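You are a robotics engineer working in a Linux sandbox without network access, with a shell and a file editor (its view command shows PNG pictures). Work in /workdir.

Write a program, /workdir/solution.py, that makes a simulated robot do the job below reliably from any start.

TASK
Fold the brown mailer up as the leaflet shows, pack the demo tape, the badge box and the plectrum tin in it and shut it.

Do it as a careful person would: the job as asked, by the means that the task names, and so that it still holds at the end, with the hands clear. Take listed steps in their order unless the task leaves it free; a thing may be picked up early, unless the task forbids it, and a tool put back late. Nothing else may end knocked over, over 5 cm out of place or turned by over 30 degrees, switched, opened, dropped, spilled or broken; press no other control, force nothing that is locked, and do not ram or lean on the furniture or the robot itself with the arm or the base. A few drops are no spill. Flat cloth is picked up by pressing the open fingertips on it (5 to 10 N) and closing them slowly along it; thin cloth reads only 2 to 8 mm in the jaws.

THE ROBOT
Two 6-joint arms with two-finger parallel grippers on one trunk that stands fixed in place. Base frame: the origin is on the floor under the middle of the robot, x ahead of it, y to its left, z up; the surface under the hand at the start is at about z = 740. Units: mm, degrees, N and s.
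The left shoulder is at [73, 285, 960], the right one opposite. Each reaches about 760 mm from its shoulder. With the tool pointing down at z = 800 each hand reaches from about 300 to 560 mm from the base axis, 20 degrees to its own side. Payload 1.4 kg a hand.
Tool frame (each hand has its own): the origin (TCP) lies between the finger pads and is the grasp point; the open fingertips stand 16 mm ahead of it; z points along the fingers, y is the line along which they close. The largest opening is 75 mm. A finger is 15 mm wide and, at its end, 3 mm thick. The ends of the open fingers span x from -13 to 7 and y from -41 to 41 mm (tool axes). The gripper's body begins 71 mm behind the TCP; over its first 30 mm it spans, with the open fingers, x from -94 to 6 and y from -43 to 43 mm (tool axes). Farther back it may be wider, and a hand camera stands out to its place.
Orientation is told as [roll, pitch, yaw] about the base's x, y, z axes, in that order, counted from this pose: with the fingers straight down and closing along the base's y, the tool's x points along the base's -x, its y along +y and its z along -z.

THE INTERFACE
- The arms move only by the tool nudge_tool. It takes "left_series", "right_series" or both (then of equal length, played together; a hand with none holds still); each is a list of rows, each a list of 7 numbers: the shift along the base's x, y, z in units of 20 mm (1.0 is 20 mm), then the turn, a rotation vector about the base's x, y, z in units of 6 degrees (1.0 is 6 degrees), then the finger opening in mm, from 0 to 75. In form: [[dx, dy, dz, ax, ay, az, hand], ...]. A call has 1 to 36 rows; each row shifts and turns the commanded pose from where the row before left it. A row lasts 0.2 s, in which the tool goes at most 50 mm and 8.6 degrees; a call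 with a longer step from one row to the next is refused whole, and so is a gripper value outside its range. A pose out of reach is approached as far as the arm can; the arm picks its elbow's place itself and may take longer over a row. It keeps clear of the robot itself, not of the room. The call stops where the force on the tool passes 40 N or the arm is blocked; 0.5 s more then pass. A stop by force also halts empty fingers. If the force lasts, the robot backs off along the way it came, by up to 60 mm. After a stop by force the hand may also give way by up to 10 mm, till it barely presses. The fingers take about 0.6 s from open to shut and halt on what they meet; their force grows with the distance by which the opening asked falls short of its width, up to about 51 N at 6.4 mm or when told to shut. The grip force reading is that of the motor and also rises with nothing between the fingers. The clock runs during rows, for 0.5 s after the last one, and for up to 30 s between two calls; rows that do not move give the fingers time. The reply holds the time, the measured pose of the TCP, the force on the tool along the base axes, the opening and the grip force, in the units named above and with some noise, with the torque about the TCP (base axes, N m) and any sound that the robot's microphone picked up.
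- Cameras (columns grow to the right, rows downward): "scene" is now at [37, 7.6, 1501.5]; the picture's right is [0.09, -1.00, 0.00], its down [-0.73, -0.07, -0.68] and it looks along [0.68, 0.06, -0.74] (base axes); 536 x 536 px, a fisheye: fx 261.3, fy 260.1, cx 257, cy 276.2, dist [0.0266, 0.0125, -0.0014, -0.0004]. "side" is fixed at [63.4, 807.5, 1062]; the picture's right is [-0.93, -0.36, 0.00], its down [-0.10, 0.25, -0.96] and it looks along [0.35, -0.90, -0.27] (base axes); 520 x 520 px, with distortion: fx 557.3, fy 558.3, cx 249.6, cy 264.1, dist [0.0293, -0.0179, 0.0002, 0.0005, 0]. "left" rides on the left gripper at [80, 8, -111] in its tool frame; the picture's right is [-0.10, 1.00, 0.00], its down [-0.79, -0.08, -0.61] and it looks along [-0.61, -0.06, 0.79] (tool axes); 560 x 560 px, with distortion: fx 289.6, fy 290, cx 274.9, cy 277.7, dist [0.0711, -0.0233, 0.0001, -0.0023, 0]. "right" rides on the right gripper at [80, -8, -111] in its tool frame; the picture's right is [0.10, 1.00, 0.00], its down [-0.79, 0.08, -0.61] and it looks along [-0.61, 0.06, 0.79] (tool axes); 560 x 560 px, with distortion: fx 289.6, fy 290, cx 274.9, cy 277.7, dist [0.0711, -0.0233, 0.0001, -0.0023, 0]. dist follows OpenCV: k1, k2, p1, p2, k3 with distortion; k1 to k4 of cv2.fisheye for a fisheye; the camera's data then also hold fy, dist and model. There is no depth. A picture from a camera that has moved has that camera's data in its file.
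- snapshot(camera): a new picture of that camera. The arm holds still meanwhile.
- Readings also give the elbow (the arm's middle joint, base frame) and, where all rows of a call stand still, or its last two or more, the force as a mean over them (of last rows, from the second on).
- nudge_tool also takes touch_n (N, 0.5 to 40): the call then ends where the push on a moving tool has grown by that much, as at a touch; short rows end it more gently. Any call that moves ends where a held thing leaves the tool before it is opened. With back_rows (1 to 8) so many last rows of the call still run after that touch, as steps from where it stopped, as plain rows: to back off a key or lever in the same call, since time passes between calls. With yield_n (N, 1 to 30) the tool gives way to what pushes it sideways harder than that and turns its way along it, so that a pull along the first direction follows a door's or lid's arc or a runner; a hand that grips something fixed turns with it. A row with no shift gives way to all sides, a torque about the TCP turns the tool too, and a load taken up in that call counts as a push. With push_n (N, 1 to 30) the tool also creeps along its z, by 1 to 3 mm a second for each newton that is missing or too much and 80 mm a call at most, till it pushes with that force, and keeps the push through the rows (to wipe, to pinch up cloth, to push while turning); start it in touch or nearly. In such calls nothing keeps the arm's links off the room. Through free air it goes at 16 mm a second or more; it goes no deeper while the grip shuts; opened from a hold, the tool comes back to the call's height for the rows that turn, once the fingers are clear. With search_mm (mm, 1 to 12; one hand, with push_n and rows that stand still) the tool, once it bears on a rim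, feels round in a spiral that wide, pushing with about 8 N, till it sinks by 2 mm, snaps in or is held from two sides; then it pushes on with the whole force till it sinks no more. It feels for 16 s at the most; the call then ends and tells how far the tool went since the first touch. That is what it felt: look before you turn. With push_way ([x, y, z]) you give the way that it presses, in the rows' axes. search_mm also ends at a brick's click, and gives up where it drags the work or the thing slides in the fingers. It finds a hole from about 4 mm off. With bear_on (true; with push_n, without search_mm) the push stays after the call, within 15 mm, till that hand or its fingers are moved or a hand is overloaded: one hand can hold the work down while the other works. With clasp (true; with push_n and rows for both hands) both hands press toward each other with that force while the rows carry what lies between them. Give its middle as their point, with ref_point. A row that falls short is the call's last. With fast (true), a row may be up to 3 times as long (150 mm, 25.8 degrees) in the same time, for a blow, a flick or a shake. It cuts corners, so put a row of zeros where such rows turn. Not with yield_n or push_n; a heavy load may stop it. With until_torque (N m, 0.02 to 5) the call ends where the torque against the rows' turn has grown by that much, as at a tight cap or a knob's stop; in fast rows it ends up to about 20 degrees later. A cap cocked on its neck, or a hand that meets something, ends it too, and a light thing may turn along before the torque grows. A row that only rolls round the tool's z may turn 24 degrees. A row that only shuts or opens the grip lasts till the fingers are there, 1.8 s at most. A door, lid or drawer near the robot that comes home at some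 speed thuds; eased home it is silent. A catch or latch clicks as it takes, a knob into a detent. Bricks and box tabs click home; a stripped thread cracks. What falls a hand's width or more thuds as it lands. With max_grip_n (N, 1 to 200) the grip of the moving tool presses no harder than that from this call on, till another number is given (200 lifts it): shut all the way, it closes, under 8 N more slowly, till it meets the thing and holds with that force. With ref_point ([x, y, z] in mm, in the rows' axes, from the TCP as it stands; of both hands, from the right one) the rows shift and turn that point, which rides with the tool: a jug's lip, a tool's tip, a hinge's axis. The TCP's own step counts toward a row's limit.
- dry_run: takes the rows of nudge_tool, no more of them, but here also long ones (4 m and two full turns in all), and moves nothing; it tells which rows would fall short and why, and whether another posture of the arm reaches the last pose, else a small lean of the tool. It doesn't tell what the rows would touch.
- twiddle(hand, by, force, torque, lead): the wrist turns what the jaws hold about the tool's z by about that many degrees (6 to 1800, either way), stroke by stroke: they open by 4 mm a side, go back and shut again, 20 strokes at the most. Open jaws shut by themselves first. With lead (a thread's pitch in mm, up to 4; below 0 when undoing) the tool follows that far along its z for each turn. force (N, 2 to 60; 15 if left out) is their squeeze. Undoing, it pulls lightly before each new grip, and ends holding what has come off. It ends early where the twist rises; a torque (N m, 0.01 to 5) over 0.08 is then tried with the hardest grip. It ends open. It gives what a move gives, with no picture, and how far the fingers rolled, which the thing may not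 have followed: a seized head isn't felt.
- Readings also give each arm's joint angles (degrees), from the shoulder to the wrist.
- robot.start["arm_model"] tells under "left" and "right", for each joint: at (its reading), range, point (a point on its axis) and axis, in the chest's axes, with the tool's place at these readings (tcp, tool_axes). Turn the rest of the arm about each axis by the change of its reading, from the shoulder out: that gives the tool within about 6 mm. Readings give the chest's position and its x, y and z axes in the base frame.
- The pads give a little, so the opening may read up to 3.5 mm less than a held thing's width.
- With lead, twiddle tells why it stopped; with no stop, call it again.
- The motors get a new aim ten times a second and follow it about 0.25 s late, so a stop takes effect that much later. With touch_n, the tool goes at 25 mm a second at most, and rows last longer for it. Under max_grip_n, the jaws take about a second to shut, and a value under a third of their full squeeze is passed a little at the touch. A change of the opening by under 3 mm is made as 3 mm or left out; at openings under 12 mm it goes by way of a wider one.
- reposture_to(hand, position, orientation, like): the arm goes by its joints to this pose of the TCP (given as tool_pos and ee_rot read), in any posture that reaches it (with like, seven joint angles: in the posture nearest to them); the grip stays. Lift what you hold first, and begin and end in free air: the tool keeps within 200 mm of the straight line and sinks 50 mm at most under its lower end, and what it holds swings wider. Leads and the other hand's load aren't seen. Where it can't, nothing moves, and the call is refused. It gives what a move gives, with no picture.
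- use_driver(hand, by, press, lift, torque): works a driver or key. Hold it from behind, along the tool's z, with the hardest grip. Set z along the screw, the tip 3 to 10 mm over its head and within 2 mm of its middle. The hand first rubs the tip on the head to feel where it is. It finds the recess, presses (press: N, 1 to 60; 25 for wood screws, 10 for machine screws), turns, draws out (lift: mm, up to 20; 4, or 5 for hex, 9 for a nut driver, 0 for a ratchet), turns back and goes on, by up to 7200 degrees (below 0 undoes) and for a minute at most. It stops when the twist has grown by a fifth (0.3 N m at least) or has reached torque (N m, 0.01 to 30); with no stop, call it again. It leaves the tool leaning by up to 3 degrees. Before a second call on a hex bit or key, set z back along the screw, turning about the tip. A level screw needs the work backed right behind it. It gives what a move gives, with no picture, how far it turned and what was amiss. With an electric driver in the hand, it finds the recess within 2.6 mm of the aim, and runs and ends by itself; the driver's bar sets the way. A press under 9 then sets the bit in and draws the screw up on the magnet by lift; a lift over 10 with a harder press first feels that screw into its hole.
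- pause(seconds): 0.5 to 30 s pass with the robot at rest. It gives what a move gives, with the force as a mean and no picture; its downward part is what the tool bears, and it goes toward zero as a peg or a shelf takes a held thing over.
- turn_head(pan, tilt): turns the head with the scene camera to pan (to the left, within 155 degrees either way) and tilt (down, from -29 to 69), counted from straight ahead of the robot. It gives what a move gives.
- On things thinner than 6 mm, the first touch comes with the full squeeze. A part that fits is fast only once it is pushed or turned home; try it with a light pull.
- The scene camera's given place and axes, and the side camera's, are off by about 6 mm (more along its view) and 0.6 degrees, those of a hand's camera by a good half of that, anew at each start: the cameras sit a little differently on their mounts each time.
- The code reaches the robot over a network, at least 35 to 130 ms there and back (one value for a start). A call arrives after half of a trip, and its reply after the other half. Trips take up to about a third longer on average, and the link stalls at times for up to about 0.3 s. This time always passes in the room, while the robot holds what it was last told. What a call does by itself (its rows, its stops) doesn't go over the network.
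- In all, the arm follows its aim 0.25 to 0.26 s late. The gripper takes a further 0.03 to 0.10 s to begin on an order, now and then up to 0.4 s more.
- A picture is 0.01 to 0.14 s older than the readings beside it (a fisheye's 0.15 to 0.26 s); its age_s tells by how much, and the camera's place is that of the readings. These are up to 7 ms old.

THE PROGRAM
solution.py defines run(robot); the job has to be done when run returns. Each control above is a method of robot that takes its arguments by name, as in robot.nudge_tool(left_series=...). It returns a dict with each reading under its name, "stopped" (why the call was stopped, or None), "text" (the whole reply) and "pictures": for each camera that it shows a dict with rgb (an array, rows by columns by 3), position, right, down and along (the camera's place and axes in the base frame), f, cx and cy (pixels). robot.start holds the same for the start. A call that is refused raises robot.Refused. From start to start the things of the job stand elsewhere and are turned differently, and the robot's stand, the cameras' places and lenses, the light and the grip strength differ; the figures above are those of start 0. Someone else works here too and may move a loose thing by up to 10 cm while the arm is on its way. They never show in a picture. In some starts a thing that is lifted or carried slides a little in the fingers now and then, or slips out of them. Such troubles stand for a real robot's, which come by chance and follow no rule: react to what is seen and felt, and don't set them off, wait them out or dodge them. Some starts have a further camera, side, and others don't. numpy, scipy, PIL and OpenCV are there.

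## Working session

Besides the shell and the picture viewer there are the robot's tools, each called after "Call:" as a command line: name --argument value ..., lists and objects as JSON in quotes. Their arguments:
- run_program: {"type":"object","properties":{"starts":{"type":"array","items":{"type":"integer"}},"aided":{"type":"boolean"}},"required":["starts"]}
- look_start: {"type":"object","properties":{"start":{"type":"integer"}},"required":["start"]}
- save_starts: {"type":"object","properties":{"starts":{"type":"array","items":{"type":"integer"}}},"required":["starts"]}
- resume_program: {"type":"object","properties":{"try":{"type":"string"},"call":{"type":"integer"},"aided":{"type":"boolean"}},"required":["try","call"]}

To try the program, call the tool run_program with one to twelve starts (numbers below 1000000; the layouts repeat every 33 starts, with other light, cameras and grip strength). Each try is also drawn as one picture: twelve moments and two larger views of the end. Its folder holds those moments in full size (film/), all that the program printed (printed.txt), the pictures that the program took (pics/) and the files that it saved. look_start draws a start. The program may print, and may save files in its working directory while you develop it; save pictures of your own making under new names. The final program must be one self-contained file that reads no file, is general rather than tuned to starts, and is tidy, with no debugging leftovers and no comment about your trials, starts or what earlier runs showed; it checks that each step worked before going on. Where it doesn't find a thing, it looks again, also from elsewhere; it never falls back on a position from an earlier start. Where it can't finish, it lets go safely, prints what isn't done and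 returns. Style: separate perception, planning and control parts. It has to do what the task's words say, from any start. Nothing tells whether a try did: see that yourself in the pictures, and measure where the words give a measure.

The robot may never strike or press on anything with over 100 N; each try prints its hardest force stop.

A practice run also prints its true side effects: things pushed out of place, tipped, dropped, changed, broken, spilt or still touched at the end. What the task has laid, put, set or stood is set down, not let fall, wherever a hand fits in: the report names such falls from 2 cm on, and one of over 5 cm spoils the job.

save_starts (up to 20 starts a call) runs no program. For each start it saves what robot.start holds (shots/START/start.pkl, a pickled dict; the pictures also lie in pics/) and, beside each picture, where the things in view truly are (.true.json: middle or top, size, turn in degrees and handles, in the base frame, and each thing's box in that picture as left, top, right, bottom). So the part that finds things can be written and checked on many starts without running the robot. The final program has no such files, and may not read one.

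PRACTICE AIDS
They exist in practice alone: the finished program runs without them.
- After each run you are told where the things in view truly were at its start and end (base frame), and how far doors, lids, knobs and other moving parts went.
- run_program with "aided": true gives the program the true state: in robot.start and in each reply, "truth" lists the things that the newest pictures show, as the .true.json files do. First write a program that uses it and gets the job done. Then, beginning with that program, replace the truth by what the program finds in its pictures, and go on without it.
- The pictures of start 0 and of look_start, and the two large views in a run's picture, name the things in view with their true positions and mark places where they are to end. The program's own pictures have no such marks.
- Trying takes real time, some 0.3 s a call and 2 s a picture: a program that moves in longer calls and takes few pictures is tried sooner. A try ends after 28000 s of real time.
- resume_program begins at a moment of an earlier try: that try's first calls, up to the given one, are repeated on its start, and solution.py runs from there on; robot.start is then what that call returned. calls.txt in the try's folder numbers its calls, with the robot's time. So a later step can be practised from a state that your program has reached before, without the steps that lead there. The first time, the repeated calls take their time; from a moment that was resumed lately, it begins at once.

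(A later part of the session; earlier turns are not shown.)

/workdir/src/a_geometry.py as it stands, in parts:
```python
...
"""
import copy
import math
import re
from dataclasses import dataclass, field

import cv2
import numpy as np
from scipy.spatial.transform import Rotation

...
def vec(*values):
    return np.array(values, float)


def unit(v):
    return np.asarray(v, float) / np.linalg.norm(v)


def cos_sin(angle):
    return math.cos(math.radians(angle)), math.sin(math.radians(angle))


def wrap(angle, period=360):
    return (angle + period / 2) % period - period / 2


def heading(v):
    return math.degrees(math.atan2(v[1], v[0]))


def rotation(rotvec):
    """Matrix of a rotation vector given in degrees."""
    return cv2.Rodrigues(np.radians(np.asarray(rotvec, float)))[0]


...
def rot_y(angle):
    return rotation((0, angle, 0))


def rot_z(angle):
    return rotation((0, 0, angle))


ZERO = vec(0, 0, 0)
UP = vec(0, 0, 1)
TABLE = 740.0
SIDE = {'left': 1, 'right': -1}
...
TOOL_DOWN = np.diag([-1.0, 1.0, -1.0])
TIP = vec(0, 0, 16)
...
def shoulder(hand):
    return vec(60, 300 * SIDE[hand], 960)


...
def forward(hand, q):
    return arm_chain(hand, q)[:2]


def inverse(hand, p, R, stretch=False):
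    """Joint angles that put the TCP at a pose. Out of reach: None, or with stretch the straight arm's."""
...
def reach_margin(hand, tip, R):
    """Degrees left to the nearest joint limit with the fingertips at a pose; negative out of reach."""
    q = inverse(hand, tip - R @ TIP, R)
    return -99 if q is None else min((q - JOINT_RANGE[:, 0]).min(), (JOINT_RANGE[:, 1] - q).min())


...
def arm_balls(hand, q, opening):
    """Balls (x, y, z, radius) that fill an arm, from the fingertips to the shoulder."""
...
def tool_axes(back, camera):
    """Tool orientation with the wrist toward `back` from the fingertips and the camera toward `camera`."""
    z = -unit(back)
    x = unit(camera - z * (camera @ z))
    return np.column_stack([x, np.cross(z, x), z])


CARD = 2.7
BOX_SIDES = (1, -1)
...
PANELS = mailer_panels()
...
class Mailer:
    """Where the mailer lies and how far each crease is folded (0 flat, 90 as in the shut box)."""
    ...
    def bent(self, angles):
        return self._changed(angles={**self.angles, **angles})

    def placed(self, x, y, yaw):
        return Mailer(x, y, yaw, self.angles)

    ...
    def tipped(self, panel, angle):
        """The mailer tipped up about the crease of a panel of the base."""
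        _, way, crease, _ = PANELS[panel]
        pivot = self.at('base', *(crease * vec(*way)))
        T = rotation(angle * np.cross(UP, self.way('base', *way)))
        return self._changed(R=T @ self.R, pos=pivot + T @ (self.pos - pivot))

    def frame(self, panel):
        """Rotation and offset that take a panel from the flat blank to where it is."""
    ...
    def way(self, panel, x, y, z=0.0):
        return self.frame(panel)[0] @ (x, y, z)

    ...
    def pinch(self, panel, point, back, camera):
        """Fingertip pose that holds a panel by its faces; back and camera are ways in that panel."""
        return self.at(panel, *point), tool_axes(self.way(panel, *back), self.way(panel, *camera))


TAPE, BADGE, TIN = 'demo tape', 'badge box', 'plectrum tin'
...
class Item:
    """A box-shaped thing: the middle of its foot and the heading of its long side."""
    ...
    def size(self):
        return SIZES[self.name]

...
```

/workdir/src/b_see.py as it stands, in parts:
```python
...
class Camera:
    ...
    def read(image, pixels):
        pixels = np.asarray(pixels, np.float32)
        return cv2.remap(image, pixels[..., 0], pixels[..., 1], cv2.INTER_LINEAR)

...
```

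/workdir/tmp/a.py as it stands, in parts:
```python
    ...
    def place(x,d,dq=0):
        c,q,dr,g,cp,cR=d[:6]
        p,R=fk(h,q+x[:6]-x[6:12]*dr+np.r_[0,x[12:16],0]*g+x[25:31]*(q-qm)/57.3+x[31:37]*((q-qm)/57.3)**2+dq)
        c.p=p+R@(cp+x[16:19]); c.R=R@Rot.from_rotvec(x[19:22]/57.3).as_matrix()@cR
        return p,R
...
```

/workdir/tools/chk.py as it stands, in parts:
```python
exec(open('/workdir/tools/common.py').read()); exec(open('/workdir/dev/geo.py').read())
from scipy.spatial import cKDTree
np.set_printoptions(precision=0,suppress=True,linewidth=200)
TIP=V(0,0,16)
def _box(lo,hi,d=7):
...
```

```bash
cd /workdir; cat > src/c_plan.py <<'E'


# ======================================================================================
# Planning: free moves, and the strokes that push, fold and carry
# ======================================================================================


@dataclass
class Way:
    """A pose for the fingertips, and how to get there.

    With pad (1 or -1) the pose is that of the finger on this side of the tool's y. On the way the hand comes to
    exert the torque and the force, the latter at the point `at` if that is given. step is in mm a row.
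    """
    p: np.ndarray
    R: np.ndarray
    opening: float = None
    force: np.ndarray = field(default_factory=ZERO.copy)
    torque: np.ndarray = field(default_factory=ZERO.copy)
    at: np.ndarray = None
    pad: float = 0
    step: float = 30
    rows: int = None

    def but(self, shift=ZERO, **changes):
        return replace(self, p=self.p + shift, **changes)

    def back(self, distance, **changes):
        return self.but(-distance * self.R[:, 2], **changes)

    def raised(self, height):
        return self.but(max(height - self.p[2], 0) * UP)


def pad_toward(R, way):
    """Which finger of a tool stands toward this way."""
    return np.sign(R[:, 1] @ way)


def leaning(angle, toward, upright=UP):
    c, n = cos_sin(angle)
    return c * upright + n * toward


def at_ease(hand, p, tilt):
    """The pose at p with the fingers down, tilted away from the shoulder."""
    return Way(vec(*p), rot_z(heading(p - shoulder(hand))) @ rot_y(-tilt) @ TOOL_DOWN)


def leeway(hand, *ways):
    """How freely an arm takes these poses: degrees to a joint's limit, or mm from its camera to the robot's stand."""
    def one(way):
        camera = way.p + way.R @ (88, 0, -138)
        return min(reach_margin(hand, way.p, way.R), max(camera[0] - 176, camera[2] - 863))
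    return min(map(one, ways))


def stowed(hand):
    """Out of the head camera's view of the table."""
    return at_ease(hand, vec(330, 400 * SIDE[hand], 1100), 30)


def watching(hand):
    """With the hand's camera on the middle of the table."""
    return Way(vec(380, 240 * SIDE[hand], 980), tool_axes(vec(0, 0.78 * SIDE[hand], 0.62), vec(-1, 0, 0)))


def searching(hand):
    """Poses from which a hand's camera sees its half of the table from several sides."""
    spots = [at_ease(hand, vec(x, y * SIDE[hand], 960), tilt) for x, y, tilt in ((400, 480, 5), (440, 180, 10))]
    return [spot.but(R=spot.R @ rot_z(roll)) for spot in spots for roll in (0, 80, -80)]


def calibration_views(hand, centre, count, seed):
    """Varied poses, well above the table, in which the hand's camera looks at a spot; near ones follow each other."""
    random, views = np.random.default_rng(seed), []
    while len(views) < count:
        p = random.uniform((300, -60, 850), (520, 260, 900)) * (1, SIDE[hand], 1)
        lean, camera = (rot_z(angle)[:, 0] for angle in random.uniform(0, 360, 2))
        R = tool_axes(leaning(random.uniform(0, 65), lean), camera)
        eye, sight = p + R @ (80, 0, -127), R @ (-0.61, 0, 0.79)
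        if sight[2] > -0.6 or eye[2] < 880 or eye[0] < 200 or (p + R @ (-95, 0, -64))[2] < 840:
            continue
        if np.linalg.norm(eye + sight * (TABLE - eye[2]) / sight[2] - centre) < 110 and reach_margin(hand, p, R) > 12:
            views.append(Way(p, R, 75))
    ordered = [stowed(hand)]
    while views:
        distances = [abs(posture(hand, view) - posture(hand, ordered[-1])).max() for view in views]
        ordered.append(views.pop(np.argmin(distances)))
    return ordered[1:]


def posture(hand, way):
    return inverse(hand, way.p - way.R @ TIP, way.R, stretch=True)


def glide(hand, start, end, straight):
    """Poses a row apart, in which the joints turn evenly; with straight the fingertips keep to a line."""
    first, last = posture(hand, start), posture(hand, end)
    count = 1 + int(max(np.linalg.norm(end.p - start.p) / 40, np.linalg.norm(last - first) / 8))
    ways = []
    for share in np.arange(1, count) / count:
        p, R = forward(hand, first + share * (last - first))
        ways.append(Way(start.p + share * (end.p - start.p) if straight else p + R @ TIP, R, rows=1))
    return ways + [Way(end.p, end.R, rows=1)]


PANEL_POINTS = {name: np.vstack([np.argwhere(raster[::9, ::9])[:, ::-1] * 9 - Rim.RASTER, PANELS[name][3]])
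                for name, raster in RIM.rasters.items()}
ITEM_POINTS = np.mgrid[-0.5:0.5:9j, -0.5:0.5:5j, 0.3:1:4j].reshape(3, -1).T
LEAFLET = 675


def mailer_points(mailer):
    frames = {name: mailer.frame(name) for name in PANELS}
    return np.vstack([p + PANEL_POINTS[name] @ R[:, :2].T for name, (R, p) in frames.items()])


class Room:
    """What an arm keeps clear of: the table, the leaflet at its back, the work and the balls of the other arm."""

    def __init__(self, mailers, items, balls):
        points = [*map(mailer_points, mailers), *(item.at(ITEM_POINTS) for item in items)]
        self.work, self.balls = cKDTree(np.vstack([ZERO, *points])), balls

    def clearance(self, hand, way, opening):
        balls = arm_balls(hand, posture(hand, way), opening)
        centres = balls[:, :3]
        gaps = (self.work.query(centres)[0], centres[:, 2] - TABLE,
                np.maximum(LEAFLET - centres[:, 0], centres[:, 2] - 1000),
                (cdist(centres, self.balls[:, :3]) - self.balls[:, 3]).min(1))
        return (np.min(gaps, 0) - balls[:, 3]).min()

    def risk(self, hand, path, opening):
        """Zero for a path that keeps its distance, or at least gains it as it leaves its ends."""
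        gaps = np.array([self.clearance(hand, way, opening) for way in path])
        leeways = np.array([leeway(hand, way) for way in path])
        rows = np.arange(len(path))
        wanted = np.minimum(np.minimum(gaps[0] + 4 * rows, gaps[-1] + 4 * rows[::-1]), 20) - 2
        cramped = np.maximum(min(leeways[0], leeways[-1], 4) - leeways, 0)
        return (np.maximum(wanted - gaps, 0) ** 2).sum() + 100 * cramped.sum()

    def route(self, hand, start, end):
        """Ways that lead through free air from one pose to another."""
        opening = start.opening if end.opening is None else end.opening
        end = Way(end.p - end.pad * opening / 2 * end.R[:, 1], end.R)
        aside = at_ease(hand, vec(340, 330 * SIDE[hand], 980), 15)
        detours = [[], *([start.raised(height), end.raised(height)] for height in (860, 930, 1000, 1060)), [aside],
                   [start.raised(930), aside, end.raised(930)], [start.back(60), aside, end.back(60)]]
        best, least = None, np.inf
        for detour, straight in itertools.product(detours, (True, False)):
            knots = [start, *detour, end]
            path = [way for a, b in zip(knots, knots[1:]) for way in glide(hand, a, b, straight)]
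            risk = self.risk(hand, [start, *path], max(start.opening, opening))
            if risk < least:
                best, least = path, risk
            if least == 0:
                break
        best[len(best) // 3].opening = opening
        return best + best[-1:]


def pressing(spot, force):
    """Come down on a spot with shut fingers and hold it down."""
    return [spot.but(100 * UP, opening=0), spot.but(10 * UP), spot.but(step=4), spot.but(force=-force * UP, rows=3)]


def flat_station(side):
    """Where the blank lies while its long walls are folded: its front toward the hand at that side."""
    return 370, -105 * side, -90 + 87 * side


def box_station(x):
    """Where the box stands from then on: its front toward the robot."""
    return x, 0, -90


def offset_from(mailer, station):
    """Distance and turn by which the mailer is off a station."""
    return np.linalg.norm(mailer.pos[:2] - station[:2]), abs(wrap(mailer.yaw - station[2]))


def slid(blank, station, share):
    """The flat blank on its way to a station: it gets there before it has turned all the way."""
    return blank.placed(*blank.toward(station, min(1.6 * share, 1)).pos[:2], blank.toward(station, share).yaw)


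class Shove:
    """Two fingertips on the table, in opposite corners of the blank's outline, slide it toward a station."""
    CORNERS = [(vec(0, -125), vec(0, -1))] + [
        (vec(s * x, y), vec(s * u, v)) for s in BOX_SIDES
        for x, y, u, v in ((145, -63, 0.7, -0.7), (145, 63, 0.7, 0.7), (103, 134, 0.97, 0.25), (81, 240, 0.8, 0.6))]

    def __init__(self, blank, station):
        self.blank, self.station = blank, station
        choices = itertools.product(itertools.permutations(self.CORNERS, 2), (1, 0.7, 0.45, 0.25))
        corners, share = max(choices, key=lambda choice: self.rating(*choice))
        self.result = slid(blank, station, share)
        distance, turn = offset_from(self.result, (*blank.pos[:2], blank.yaw))
        shares = np.linspace(0, share, 3 + int(max(distance / 10, turn / 4)))
        self.approach, self.phases = {}, [{}, {}, {}]
        for hand, corner in zip(SIDE, corners):
            start, end = (self.finger(hand, corner, s, gap) for s, gap in ((0, 18), (share, 9)))
            track = [self.finger(hand, corner, s, -8) for s in shares]
            self.approach[hand] = [start.but(70 * UP, opening=0), start.but(10 * UP),
                                   start.but(force=-2.5 * UP, step=4)]
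            self.phases[0][hand] = [track[0].but(force=-2.5 * UP, step=8)]
            self.phases[1][hand] = [b.but(force=0.75 * unit(b.p - a.p + 1e-6) - 2.5 * UP, rows=1)
                                    for a, b in zip(track, track[1:])]
            self.phases[2][hand] = [end.but(rows=2), end.but(90 * UP)]

    def finger(self, hand, corner, share, gap=0):
        p = slid(self.blank, self.station, share).at('base', *(corner[0] + gap * corner[1]), -CARD / 2)
        return at_ease(hand, p, np.interp(np.linalg.norm((p - shoulder(hand))[:2]), (400, 600), (4, 35)))

    def rating(self, corners, share):
        (left, left_out), (right, right_out) = corners
        if min(unit(left - right) @ left_out, unit(right - left) @ right_out) < 0.7:
            return -np.inf
        worst = 20
        for s in (0, share / 2, share):
            a, b = (self.finger(hand, corner, s, 9) for hand, corner in zip(SIDE, corners))
            worst = min(worst, leeway('left', a, a.but(70 * UP)), leeway('right', b, b.but(70 * UP)),
                        (min(a.p[0], b.p[0]) - 240) / 2, (a.p[1] - b.p[1] - 150) / 4)
        return worst + 30 * share if worst > 6 else worst - 100


class FrontFold:
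    """A pad catches the front wall's cut edge and lifts it; the shut fingers then get under it and fold it over."""
    HEIGHT = 73

    def __init__(self, blank, side):
        self.blank, self.x = blank, -30 * side
        self.outward, self.camera = blank.way('base', 0, -1), blank.way('base', -side, 0)
        self.hinge = blank.at('base', self.x, -56.5, -CARD / 2)
        holder = tool_axes(leaning(40, blank.way('base', -0.25 * side, 1)), vec(-1, 0, 0))
        self.hold = pressing(Way(blank.at('base', -self.x, 8, CARD / 2), holder), 22)
        edge, under = self.edge, self.under
        self.approach = [edge(0, 14, height=80, opening=75)]
        self.catch = [edge(0, 14, height=14, step=20), edge(0, 12, height=-1.5, step=5),
                      edge(0, 0, 2, height=-1.5, step=6), edge(0, 0, 7, height=-1, rows=2)]
        self.lift = [edge(8.25 * k, 0, 7, min(1.8 * k, 4.5), rows=1) for k in (1, 2, 3, 4)]
        self.lower = [edge(20, 0, 4.9, 2.2, rows=1), edge(8, 0, 2.3, rows=1), edge(8, 16, rows=2)]
        self.start_over = [edge(33, 16, rows=2)]
        self.fold = [[under(12, 95, 50, opening=0, rows=7), under(5, 85, 55), under(7, 62, 55, step=8)],
                     [under(*key, rows=2) for key in ((20, 58, 55, 1), (35, 55, 55, 2.5), (50, 55, 50, 3.5),
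                                                      (70, 55, 45, 4), (90, 55, 40, 4))],
                     [under(angle, 55, 38, 4, rows=2) for angle in (110, 130, 145)],
                     [under(162, 55, 38, 4, rows=3)]]
        self.leave = [under(angle, 55, 38, force, rows=2) for angle, force in ((140, 2), (115, 1), (90, 0), (70, 0))]
        self.leave.append(under(70, 100, 38))

    def tool(self, lean):
        return tool_axes(leaning(lean, self.outward), self.camera)

    def edge(self, angle, gap, push=0.0, lift=0.0, height=0.0, **how):
        radial, R = leaning(90 - angle, self.outward), self.tool(10)
        return Way(self.hinge + (self.HEIGHT + gap) * radial + height * UP, R, pad=pad_toward(R, self.outward),
                   force=lift * leaning(-angle, self.outward) - push * radial, **how)

    def under(self, angle, radius, lean, force=0.0, **how):
        wall = self.blank.bent({'front': angle})
        return Way(wall.at('front', self.x, -56.5 - radius, -4), self.tool(lean),
                   force=force * wall.way('front', 0, 0, 1), **how)

    def edge_caught(self, pad):
        """Whether the pad, which now is at this place, has stayed on the edge."""
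        return np.linalg.norm(pad - self.hinge) > self.HEIGHT - 13


class BackFold:
    """One hand tips the blank by its front wall so that the other gets a finger under the lid and takes hold of it.

    That hand then folds the back wall over while the first one holds the base down.
    """

    def __init__(self, mailer, side):
        self.mailer, self.side = mailer, side
        self.hold = pressing(Way(mailer.at('base', 0, -20, CARD / 2), tool_axes(
            leaning(10, mailer.way('base', -1.15 * side, -1)), mailer.way('base', -side, 0))), 22)
        self.R = self.on_lid(45, 0).R
        self.pad = pad_toward(self.R, -UP)
        anchor = self.anchor = self.on_front(mailer)
        self.tip_up = [anchor.but(step=15), self.on_front(mailer.tipped(('outer', side), 12)).but(force=UP, rows=4)]
        self.set_down = [anchor.but(rows=4), anchor.but(rows=1), anchor.but(opening=50, rows=3), anchor.but(60 * UP)]
        self.approach = [self.under(275, 90, opening=75)]
        self.scoop = [self.under(262, 22), self.under(255, 13, step=8), self.under(205, 13, step=15)]
        self.take = [*(self.on_lid(angle, 0.35 * angle).but(R=self.R, pad=self.pad) for angle in (10, 22)),
                     self.bend(35, 12).but(pad=self.pad), self.bend(38, 10).but(pad=self.pad, opening=0, rows=5)]
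        self.fold = [[self.bend(*key)] for key in ((55, -5, 1), (75, -24, 2), (95, -46, 3), (110, -62, 3),
                                                   (122, -74, 1))]
        self.overfold = [[self.bend(*key)] for key in ((130, -90, 0), (140, -76, 4), (146, -70, 8))]
        self.ease = [self.on_lid(*key).but(force=-2 * UP) for key in ((130, -66), (110, -58), (85, -48))]

    @staticmethod
    def station(side):
        return 410, -95 * side, -90 + 68 * side

    def on_front(self, mailer):
        return Way(*mailer.pinch('front', (-20 * self.side, -104.5), (-0.2 * self.side, -1), (-self.side, 0)))

    def on_lid(self, back, lid):
        c, n = cos_sin(35)
        shape = self.mailer.bent({'back': back, 'lid': lid})
        return Way(*shape.pinch('lid', (-104 * self.side, 197), (-self.side * n, c), (-self.side, 0)))

    def under(self, y, height, **how):
        return Way(self.mailer.at('lid', -100 * self.side, y, height - CARD / 2), self.R, pad=self.pad, **how)

    def bend(self, back, lid, down=0):
        """The grip on the lid at these angles, with the load that both creases take there."""
        shape = self.mailer.bent({'back': back, 'lid': lid})
        lid_moment = np.clip(0.004 * lid, -0.2, 0.2)
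        push = (min(0.004 * back + 0.03, 0.22) - lid_moment) / 0.073
        if back <= 115:
            force = push * shape.way('back', 0, 0, 1) - down * shape.way('back', 0, 1)
        else:
            force = -(push / cos_sin(180 - back)[0] + down) * UP
        return self.on_lid(back, lid).but(force=force, torque=lid_moment * shape.way('base', 1, 0),
                                          at=shape.at('back', -90 * self.side, 129.5))


class Drag:
    """A hand takes the standing front wall by its middle and draws the mailer toward a station."""

    def __init__(self, mailer, station):
        self.mailer, self.station = mailer, station
        choices = itertools.product(itertools.product(SIDE, (1, -1), (0, -20, 20)), (1, 0.75, 0.5, 0.3))
        grip, share = max(choices, key=lambda choice: self.rating(*choice))
        self.hand, self.grip, self.result = grip[0], self.held(grip, 0), mailer.toward(station, share)
        count = 2 + int(share * offset_from(mailer, station)[1] / 10)
        self.track = [self.held(grip, share * k / count).but(force=0.5 * UP, step=15) for k in range(1, count + 1)]

    def held(self, grip, share):
        (_, camera, lean), front = grip, self.mailer.angles['front']
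        c, n = cos_sin(lean)
        moved = self.mailer.toward(self.station, share).bent({'front': front + (87 - front) * min(2 * share, 1)})
        return Way(*moved.pinch('front', (0, -104.5), (n, -c), (camera, 0)))

    def rating(self, grip, share):
        first, middle, last = (self.held(grip, s) for s in (0, share / 2, share))
        worst = leeway(grip[0], first.back(60), first, middle, last, last.back(60))
        return min(worst, 25) + 30 * share - abs(grip[2]) / 10 if worst > 8 else worst - 100


class EarFold:
    """A hand takes an ear by its faces, from above, and turns it in; the other holds the far side flap down."""

    def __init__(self, mailer, wall, side):
        self.mailer, self.wall, self.side, self.ear = mailer, wall, side, (wall + ' ear', side)
        self.hold = pressing(Way(mailer.at('base', -200 * side, -20, CARD / 2),
                                 tool_axes(mailer.way('base', -0.2 * side, -0.1, 1), vec(-1, 0, 0))), 18)
        self.toward_wall, self.lean, upright = {'front': (-1, 10, 88), 'back': (1, 22, 90)}[wall]
        now = mailer.angles[self.ear]
        grip = self.held(max(now, 15), upright)
        around = Way(self.held(now, mailer.angles[wall], 108).p + mailer.way('base', 0, 3 * self.toward_wall), grip.R)
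        self.approach = [around.but(70 * UP, opening=40), around.but(step=15)]
        self.take = [grip.but(opening=0, rows=5)]
        self.fold = [self.held(angle, upright).but(rows=1) for angle in np.linspace(max(now, 15), 152, 21)[1:]]
        self.ease = [self.held(angle, upright).but(rows=1) for angle in np.linspace(152, 95, 9)[1:]]
        self.leave = [self.ease[-1].but(opening=30, rows=3), self.ease[-1].but(70 * UP, rows=None)]

    def held(self, angle, wall_angle, y=105):
        c, n = cos_sin(self.lean)
        s, t = self.side, self.toward_wall
        shape = self.mailer.bent({self.ear: angle, self.wall: wall_angle})
        return Way(*shape.pinch(self.ear, (120 * s, y * t), (s * n, t * c), (s * t, 0)))


def side_tool(mailer, side, outward, frontward):
    """Orientation for work on a side wall: leaning out and toward the front, the camera toward the front."""
    front = mailer.way('base', 0, -1)
    return tool_axes(leaning(outward, mailer.way('base', side, 0), leaning(frontward, front)), front)


class SideFold:
    """One hand tips the mailer by its far side so that the other gets under a side flap.

    That hand rolls the flap over the ears, takes the doubled wall between its fingers and pushes its tabs home.
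    """

    def __init__(self, mailer, side):
        self.mailer, self.side = mailer, side
        self.anchor = self.far_side(mailer)
        upright = mailer.bent({'back': 90})
        self.tip_up = [self.far_side(upright).but(force=-5 * UP, rows=5),
                       self.far_side(upright.tipped(('outer', -side), 9)).but(
                           force=-2 * UP, torque=0.1 * mailer.way('base', 0, -side), rows=4)]
        self.set_down = [self.far_side(upright).but(rows=4),
                         self.far_side(mailer.bent({'back': 91})).but(force=-12 * UP, rows=5)]
        self.approach = [self.under(275, 80, opening=0)]
        self.scoop = [self.under(262, 22), self.under(255, 14, step=8), self.under(217, 14, step=15)]
        push, roll, astride = self.push, self.roll, self.astride
        self.pad = pad_toward(side_tool(mailer, side, 0, 18), mailer.way('base', -side, 0))
        self.fold = [[push(20, 12, 55, 0.5, -5, 18), push(42, 15, 50, 1, 5, 25), push(66, 16, 38, 1.2, 15, 35),
                      push(85, 22, 25, 1.2, opening=56, pad=self.pad, rows=6)],
                     [push(89, 48, 16, 1.5, pad=self.pad), push(89, 70, 10, 2.5, pad=self.pad)],
                     [roll(3, 42, 6, 4), roll(20, 42, 3, 1), roll(40, 44), roll(58, 50)]]
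        self.squeeze = [[astride(24, 26, 1)], [astride(34, 0)]]
        self.push_home = [[astride(28, 0, rows=2)], [astride(18, 0, 8)], [astride(17, 0, 18)]]
        self.leave = [astride(17, 0), astride(18, 30), astride(95, 30, rows=None)]

    def far_side(self, mailer):
        s = -self.side
        if mailer.angles['inner', s] > 60:
            return Way(mailer.at('base', 87.3 * s, -5, 42), side_tool(mailer, s, 0, 20))
        c, n = cos_sin(28)
        return Way(*mailer.bent({('back ear', s): 90}).pinch(('back ear', s), (117 * s, 105), (s * n, c), (s, 0)))

    def under(self, x, height, **how):
        return Way(self.mailer.at('base', x * self.side, -5, height), side_tool(self.mailer, self.side, 55, 18), **how)

    def push(self, outer, curl, outward, force, y=22, frontward=45, **how):
        """A finger on the inner wall; curl is the sum of the angles of the two creases above the outer wall."""
        s, top = self.side, min(0.7 * curl, 70)
        shape = self.mailer.bent({('outer', s): outer, ('top', s): top, ('inner', s): curl - top})
        return Way(shape.at(('inner', s), 215.5 * s, y, -CARD), side_tool(shape, s, outward, frontward),
                   force=force * shape.way(('inner', s), 0, 0, 1), **how)

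    def roll(self, dip, radius, outward=0, gap=0):
        """One finger on the inner wall as it dips into the box, the other behind the outer wall."""
        c, n = cos_sin(dip)
        x = 84.5 - radius * c - CARD / 2 * n
        return Way(self.mailer.at('base', x * self.side, 22, 76 - radius * n + CARD / 2 * c),
                   side_tool(self.mailer, self.side, outward, 45), 92 + gap - x, -3 * c * UP, pad=self.pad, rows=3)

    def astride(self, height, opening, force=0, rows=3):
        x = 91.8 - max(opening, 9) / 2
        return Way(self.mailer.at('base', x * self.side, 22, height), side_tool(self.mailer, self.side, 0, 45), opening,
                   -force * UP, at=self.mailer.at('base', 87 * self.side, -40, 75), rows=rows)


class WallHold:
    """A hand takes a finished side wall from the front, draws the box to its station and holds it down."""
    STATION = box_station(425)

    def __init__(self, box, side):
        self.result = box.placed(*self.STATION)
        first, last = (Way(m.at('base', 87.3 * side, -12, 56), side_tool(m, side, 0, 52)) for m in (box, self.result))
        away = 45 * (UP + self.result.way('base', 0, -1))
        self.approach = [first.but(away, opening=45), first.but(step=15)]
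        self.take = [first.but(opening=0, rows=3)]
        self.hold = [last.but(step=12), last.but(force=-16 * UP, at=self.result.at('base', 72 * side, 0, 48), rows=4)]
        self.leave = [last.but(rows=3), last.but(opening=45, rows=3), last.but(away)]


def lid_tool(box, side, lid):
    """Orientation that comes at the lid from one side, in its plane."""
    c, n = cos_sin(68)
    shape = box.bent({'lid': lid})
    return tool_axes(shape.way('lid', side * n, c), shape.way('lid', side * c, -n))


class LidLift:
    """The shut fingers get behind the lid, which lies back, and push it nearly upright."""

    def __init__(self, box, side, top):
        R = lid_tool(box, side, 0)

        def behind(angle, force):
            shape = box.bent({'lid': angle})
            return Way(shape.at('lid', 98 * side, 192, -5), R, force=force * shape.way('lid', 0, 0, 1), rows=2)

        self.approach = [Way(box.at('base', 180 * side, 140, 130), R, 0), Way(box.at('base', 170 * side, 140, 100), R),
                         Way(box.at('base', 98 * side, 140, 100), R)]
        self.push = [behind(-45, 0.5), behind(-30, 1.5), behind(-15, 2), behind(top, 2.3)]
        self.leave = [behind(top - 12, 1), behind(top - 27, 0)]
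        self.leave.append(self.leave[-1].but(box.way('base', 80 * side, 0), rows=None))


class WingFold:
    """One finger swings a wing of the lid forward; the other comes behind the lid, and they squeeze the wing over."""

    def __init__(self, box, side):
        lid = box.angles['lid']
        R = lid_tool(box, side, max(lid + 5, -3))
        pad = pad_toward(R, box.way('lid', 0, 0, 1))

        def at(x, z, opening=None, wing=0, force=0.0, give=0, rows=None):
            shape = box.bent({('wing', side): wing, 'lid': lid + give})
            return Way(shape.at('lid', x * side, 176, z), R, opening, force * shape.way(('wing', side), 0, 0, 1),
                       pad=pad, rows=rows)

        self.approach = [at(172, -15, 62), at(126, -12)]
        self.fold = [[at(126, 0, force=0.5, rows=2), at(122, 20, None, 25, 1.5, 12, 3)],
                     [at(112, 40, None, 50, 2, 14, 3)],
                     [at(95, 48, None, 70, 2.5, 10, 2), at(80, 45, None, 88, 2.5, 4, 2)],
                     [at(55, 36, 42, 120, 2.5, rows=4)], [at(40, 17, 20, 150, 2.5, rows=4)]]
        self.leave = [at(55, 36, 42, 120, 1, rows=3), at(80, 45, 62, rows=3), at(110, 45), at(172, 45)]


class FlapFold:
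    """A hand takes the tuck flap by its faces and bends it forward."""

    def __init__(self, box, side):
        self.box, self.side = box, side
        grip = self.held(0, 18)
        around = Way(self.held(box.angles['lid'], box.angles['flap']).p, grip.R)
        self.approach = [around.back(55, opening=70), around.but(step=15)]
        self.take = [grip.but(opening=0, rows=5)]
        self.fold = [[self.bend(*key)] for key in ((-8, 50), (-20, 80), (-30, 100), (-40, 116))]
        self.ease = [self.held(-30, 90), self.held(-20, 68)]

    def held(self, lid, flap):
        c, n = cos_sin(31)
        shape = self.box.bent({'lid': lid, 'flap': flap})
        return Way(*shape.pinch('flap', (30 * self.side, 268), (self.side * n, c), (self.side, 0)))

    def bend(self, lid, flap):
        """The grip at these angles, with the load that both creases take there."""
        shape = self.box.bent({'lid': lid, 'flap': flap})
        flap_moment = 0.0035 * min(flap, 20 + 0.344 * flap)
        lid_moment = 0.0037 * max(lid - self.box.angles['lid'], 0.344 * lid - 20)
        return self.held(lid, flap).but(force=(lid_moment - flap_moment) / 0.11 * shape.way('lid', 0, 0, 1),
                                        torque=flap_moment * shape.way('base', 1, 0),
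                                        at=shape.at('lid', 20 * self.side, 239))


class Closing:
    """The open fingers straddle the lid's edge: one curls the flap in behind the front wall, one presses the lid down.

    The other hand bears on the far side wall's top meanwhile, with the notch between its fingertips.
    """

    def __init__(self, box, side):
        self.box, self.side = box, side
        notch = Way(box.at('base', -89 * side, -15, 69), side_tool(box, -side, 55, 45))
        self.hold = [notch.back(60, opening=16), notch.back(14), notch.but(2 * UP, step=5),
                     notch.but(force=-18 * UP, rows=3)]
        self.unhold = [notch.but(rows=2), notch.back(60), notch.back(60).but(box.way('base', -90 * side, 0, 60))]
        self.pad = pad_toward(self.tool(0), box.way('base', 0, -1))
        lid, flap = box.angles['lid'], box.angles['flap']
        on_flap, on_lid = self.on_flap, self.on_lid
        above = on_flap(lid, flap, 14, gap=30)
        self.approach = [above.raised(1000), above, on_flap(lid, flap, 14, 0.5, step=8)]
        self.swing = [[on_flap(*key, down=1.5, step=12)]
                      for key in ((lid + 9, flap + 8, 12), (20, flap + 10, 3), (32, flap + 8, -5), (41, flap + 8))]
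        self.tuck = [[on_flap(*key[:2], down=2.2, inward=key[2], rows=3)]
                     for key in ((41, 85, 0.8), (42, 100, 1.7), (45, 114, 2.5), (53, 115, 2.5), (60, 115, 2.5))]
        self.tuck += [[on_lid(68, 17, 51, 3)], [on_lid(76, 5, 54, 3.5)]]
        self.spread = [on_lid(78, 2, 75, 3.5)]
        self.press = [[on_lid(90, 2, 75, 5)], [on_lid(90, 2, 75, 8)]]
        self.leave = [on_lid(90, 2, 75, 0), on_lid(90, 2, 75, 0).but(70 * UP, rows=7)]

    def tool(self, frontward):
        own_side = self.box.way('base', self.side, 0)
        return tool_axes(leaning(28, own_side, leaning(frontward, self.box.way('base', 0, -1))), own_side)

    def contacts(self, lid, flap, gap=0):
        shape, x = self.box.bent({'lid': lid, 'flap': flap}), -12 * self.side
        return shape.at('flap', x, 285, -CARD / 2 - gap), shape.at('lid', x, 193, -CARD / 2)

    def on_flap(self, lid, flap, frontward=None, down=0.0, inward=0.0, gap=0, **how):
        """The front finger on the flap. Without frontward the other one lies on the lid."""
        front, rear = self.contacts(lid, flap, gap)
        opening = 75
        if frontward is None:
            frontward, opening = lid - 90 + flap / 2, min(np.linalg.norm(front - rear), 75)
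        return Way(front, self.tool(frontward), opening, self.box.way('base', 0, inward, -down), pad=self.pad, **how)

    def on_lid(self, lid, frontward, opening, down):
        return Way(self.contacts(lid, 0)[1], self.tool(frontward), opening, -down * UP, pad=-self.pad, rows=3)


@dataclass
class Berth:
    """A thing's place in the box, and the grip in which a hand takes it there."""
    hand: str
    spot: tuple
    yaw: float
    lean: float
    opening: float

    def item(self, name, box):
        return Item(name, box.at('base', *self.spot, CARD / 2), box.yaw + self.yaw)


BERTHS = {BADGE: Berth('right', (29, -16), 90, 15, 58), TIN: Berth('right', (-30, -15), 90, 15, 50),
          TAPE: Berth('left', (0, 31), 0, 18, 27)}
CARRY_HEIGHT = 32


def grip_on(item, turn, lean):
    """Fingertip pose on a thing, with the camera and the wrist's lean toward its heading plus turn."""
    toward = rot_z(item.yaw + turn)[:, 0]
    height = item.size[2] - (22 if item.name == TAPE else 12) + max(abs(lean) - 20, 0) / 8
    return Way(item.foot + height * UP, tool_axes(leaning(lean, toward), toward))


class Carry:
    """A thing is looked at, taken, carried low and level, and set down."""

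    def __init__(self, hand, item, goal, turn, lean):
        self.hand, self.item, self.goal, self.turn, self.lean = hand, item, goal, turn, lean
        self.grip, self.place = grip_on(item, turn, lean), grip_on(goal, turn, lean)
        self.hover = self.grip.but(65 * UP, opening=75)
        tilt = rotation(30 * (item.name == TAPE) * rot_z(item.yaw)[:, 0])
        self.look = self.grip.but(R=tilt @ self.grip.R).back(80, opening=75)
        self.take = [self.hover, self.grip.but(20 * UP), self.grip.but(step=8)]
        self.lift = [self.grip.but(CARRY_HEIGHT * UP, step=10)]
        self.track = self.level_track(self.place)
        self.lower = [self.place.but(12 * UP, step=15), self.place.but(step=5), self.place.but(force=-UP, rows=2)]
        self.leave = [self.place.but(opening=75, rows=4), self.place.but(80 * UP, step=20)]

    def level_track(self, end):
        turn = wrap(self.goal.yaw - self.item.yaw)
        return [Way(self.grip.p + share * (end.p - self.grip.p) + CARRY_HEIGHT * UP, rot_z(share * turn) @ self.grip.R,
                    step=22) for share in (1 / 3, 2 / 3, 1)]

    def leeway(self):
        return leeway(self.hand, self.look, self.hover, self.grip, *self.track, self.place, self.leave[-1])


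class Packing(Carry):
    """A carry that ends in the box. It comes in over the side wall, in front of the lid's wings."""

    def __init__(self, item, box, flip):
        berth = BERTHS[item.name]
        super().__init__(berth.hand, replace(item, yaw=item.yaw + flip), berth.item(item.name, box), 180, berth.lean)
        lane = self.place.but(box.way('base', 0, -20 - berth.spot[1]))
        beside = lane.but(box.way('base', -225 * SIDE[berth.hand] - berth.spot[0], 0))
        self.track = [*self.level_track(beside), beside.but(105 * UP, step=20), lane.but(105 * UP, step=20),
                      self.place.but(92 * UP, step=15)]
        self.leave = [self.place.but(opening=berth.opening, rows=4), self.place.but(110 * UP, step=15)]
        self.exit = [lane.but(130 * UP), beside.but(140 * UP)]


def plan_packing(item, box):
    """The easier way of packing a thing from where it stands, or None. The tape's label stays toward the robot."""
    plan = max((Packing(item, box, flip) for flip in ((0,) if item.name == TAPE else (0, 180))), key=Carry.leeway)
    return plan if plan.leeway() > 5 else None


def out_of_the_way(item, swept):
    """Whether a thing stands clear of the points that the mailer sweeps, and of where the hands work on it."""
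    gap = cKDTree(swept[:, :2]).query(item.at(ITEM_POINTS)[:, :2])[0].min()
    return gap > 45 and abs(item.foot[1]) > 450


def parking_spots(item, others, swept):
    """Places at the table's end from which a thing can be packed later, the nearest first."""
    side, box = SIDE[BERTHS[item.name].hand], Mailer(*WallHold.STATION)
    yaws = (-45, -65, -25) if item.name == TAPE else (0, -30)
    spots = [Item(item.name, vec(x, y * side, TABLE), yaw) for x in (310, 370, 430, 490) for y in (475, 530)
             for yaw in yaws]
    spots = [spot for spot in spots if all(np.linalg.norm(spot.foot - other.foot) > 105 for other in others)
             and out_of_the_way(spot, swept) and plan_packing(spot, box)]
    return sorted(spots, key=lambda spot: np.linalg.norm(spot.foot - item.foot))


def plan_parking(item, spots, room):
    """The easiest carry of a thing to one of the spots, or None."""
    hand, best, best_rating = BERTHS[item.name].hand, None, -np.inf
    turns, flips = ((0, 180), (0,)) if item.name == TAPE else ((0, 90, 180, 270), (0, 180))
    for turn, lean in itertools.product(turns, (0, 15, -15, 30, -28, 45)):
        grip = grip_on(item, turn, lean)
        if leeway(hand, grip) < 3:
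            continue
        crowded = max(4 - room.clearance(hand, grip.but(10 * UP), 75), 0)
        for (rank, spot), flip in itertools.product(enumerate(spots[:6]), flips):
            plan = Carry(hand, item, replace(spot, yaw=spot.yaw + flip), turn, lean)
            free = plan.leeway()
            rating = min(free, 20) - abs(lean) / 10 - 4 * (turn % 180 > 0) - rank / 2 - 2 * crowded
            if free > 3 and rating > best_rating:
                best, best_rating = plan, rating
    return best
E
python3 - <<'E'
s=open('/workdir/src/a_geometry.py').read()
s=s.replace("import copy\nimport math","import copy\nimport itertools\nimport math").replace("from dataclasses import dataclass, field\n","from dataclasses import dataclass, field, replace\n").replace("from scipy.spatial.transform import Rotation","from scipy.spatial import cKDTree\nfrom scipy.spatial.distance import cdist\nfrom scipy.spatial.transform import Rotation")
open('/workdir/src/a_geometry.py','w').write(s)
E
head -12 runs/069_start0/calls.txt; grep -h "left@\|click\|reach" runs/0[4-6]*/log.txt | cut -c1-330 | tail -12; cat runs/069_start0/printed.txt | head
```

```text
1 3.0 s nudge_tool
2 4.2 s turn_head
3 4.3 s snapshot
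4 4.3 s snapshot
5 4.4 s snapshot
6 8.3 s nudge_tool
7 8.3 s snapshot
8 10.1 s nudge_tool
9 10.2 s snapshot
10 12.0 s nudge_tool
11 12.0 s snapshot
12 13.4 s nudge_tool
128 l(-83,25,34) F(-3,-8,17) e(-3,7,16) r(3,1,0) w22.3 [385 0 -92] front?=81 back=77 fear-=90 bear-=91 outer-=90 top-=49 inner-=112  ['left@3']
130 l(-85,26,27) F(-1,-3,16) e(-1,9,10) r(3,0,1) w16.4 [387 0 -91 T1] back=78 bear+=89 bear-=90 top-=47 inner-=122  ['left@3']
128 l(-86,16,22) F(-1,-2,15) e(-2,1,5) r(0,0,-0) w16.1 [388 1 -92] outer+=0 fear-=90 outer-=90 top-=70 inner-=107  ['left@5']
135 l(-89,17,22) F(1,-1,20) e(-1,1,6) r(0,1,-1) w8.4 [387 3 -92] inner-=119  ['left@6']
146 r(86,19,19) F(0,-0,13) e(-1,0,2) r(0,0,0) w16.4 [392 1 -90] top+=89 inner+=91 top-=69 inner-=111  ['left@5', 'heard: click, click']
128 l(-90,20,19) F(1,-4,21) e(2,-1,2) r(0,0,-1) w9.3 [385 -3 -89] inner-=100  ['heard: click, click']
144 r(89,21,21) F(-1,-1,9) e(-2,2,3) r(1,-0,0) w9.3 [389 1 -88] front?=87 back=89 top+=84 inner+=96  ['heard: click, click']
249 r(-15,10,110) F(0,1,4) e(-1,11,10) r(2,1,-1) w51.1 [422 -1 -91] back=91 lid=48 flap=125 top-=94 inner-=86 wing-=-6  ['left@4']
```

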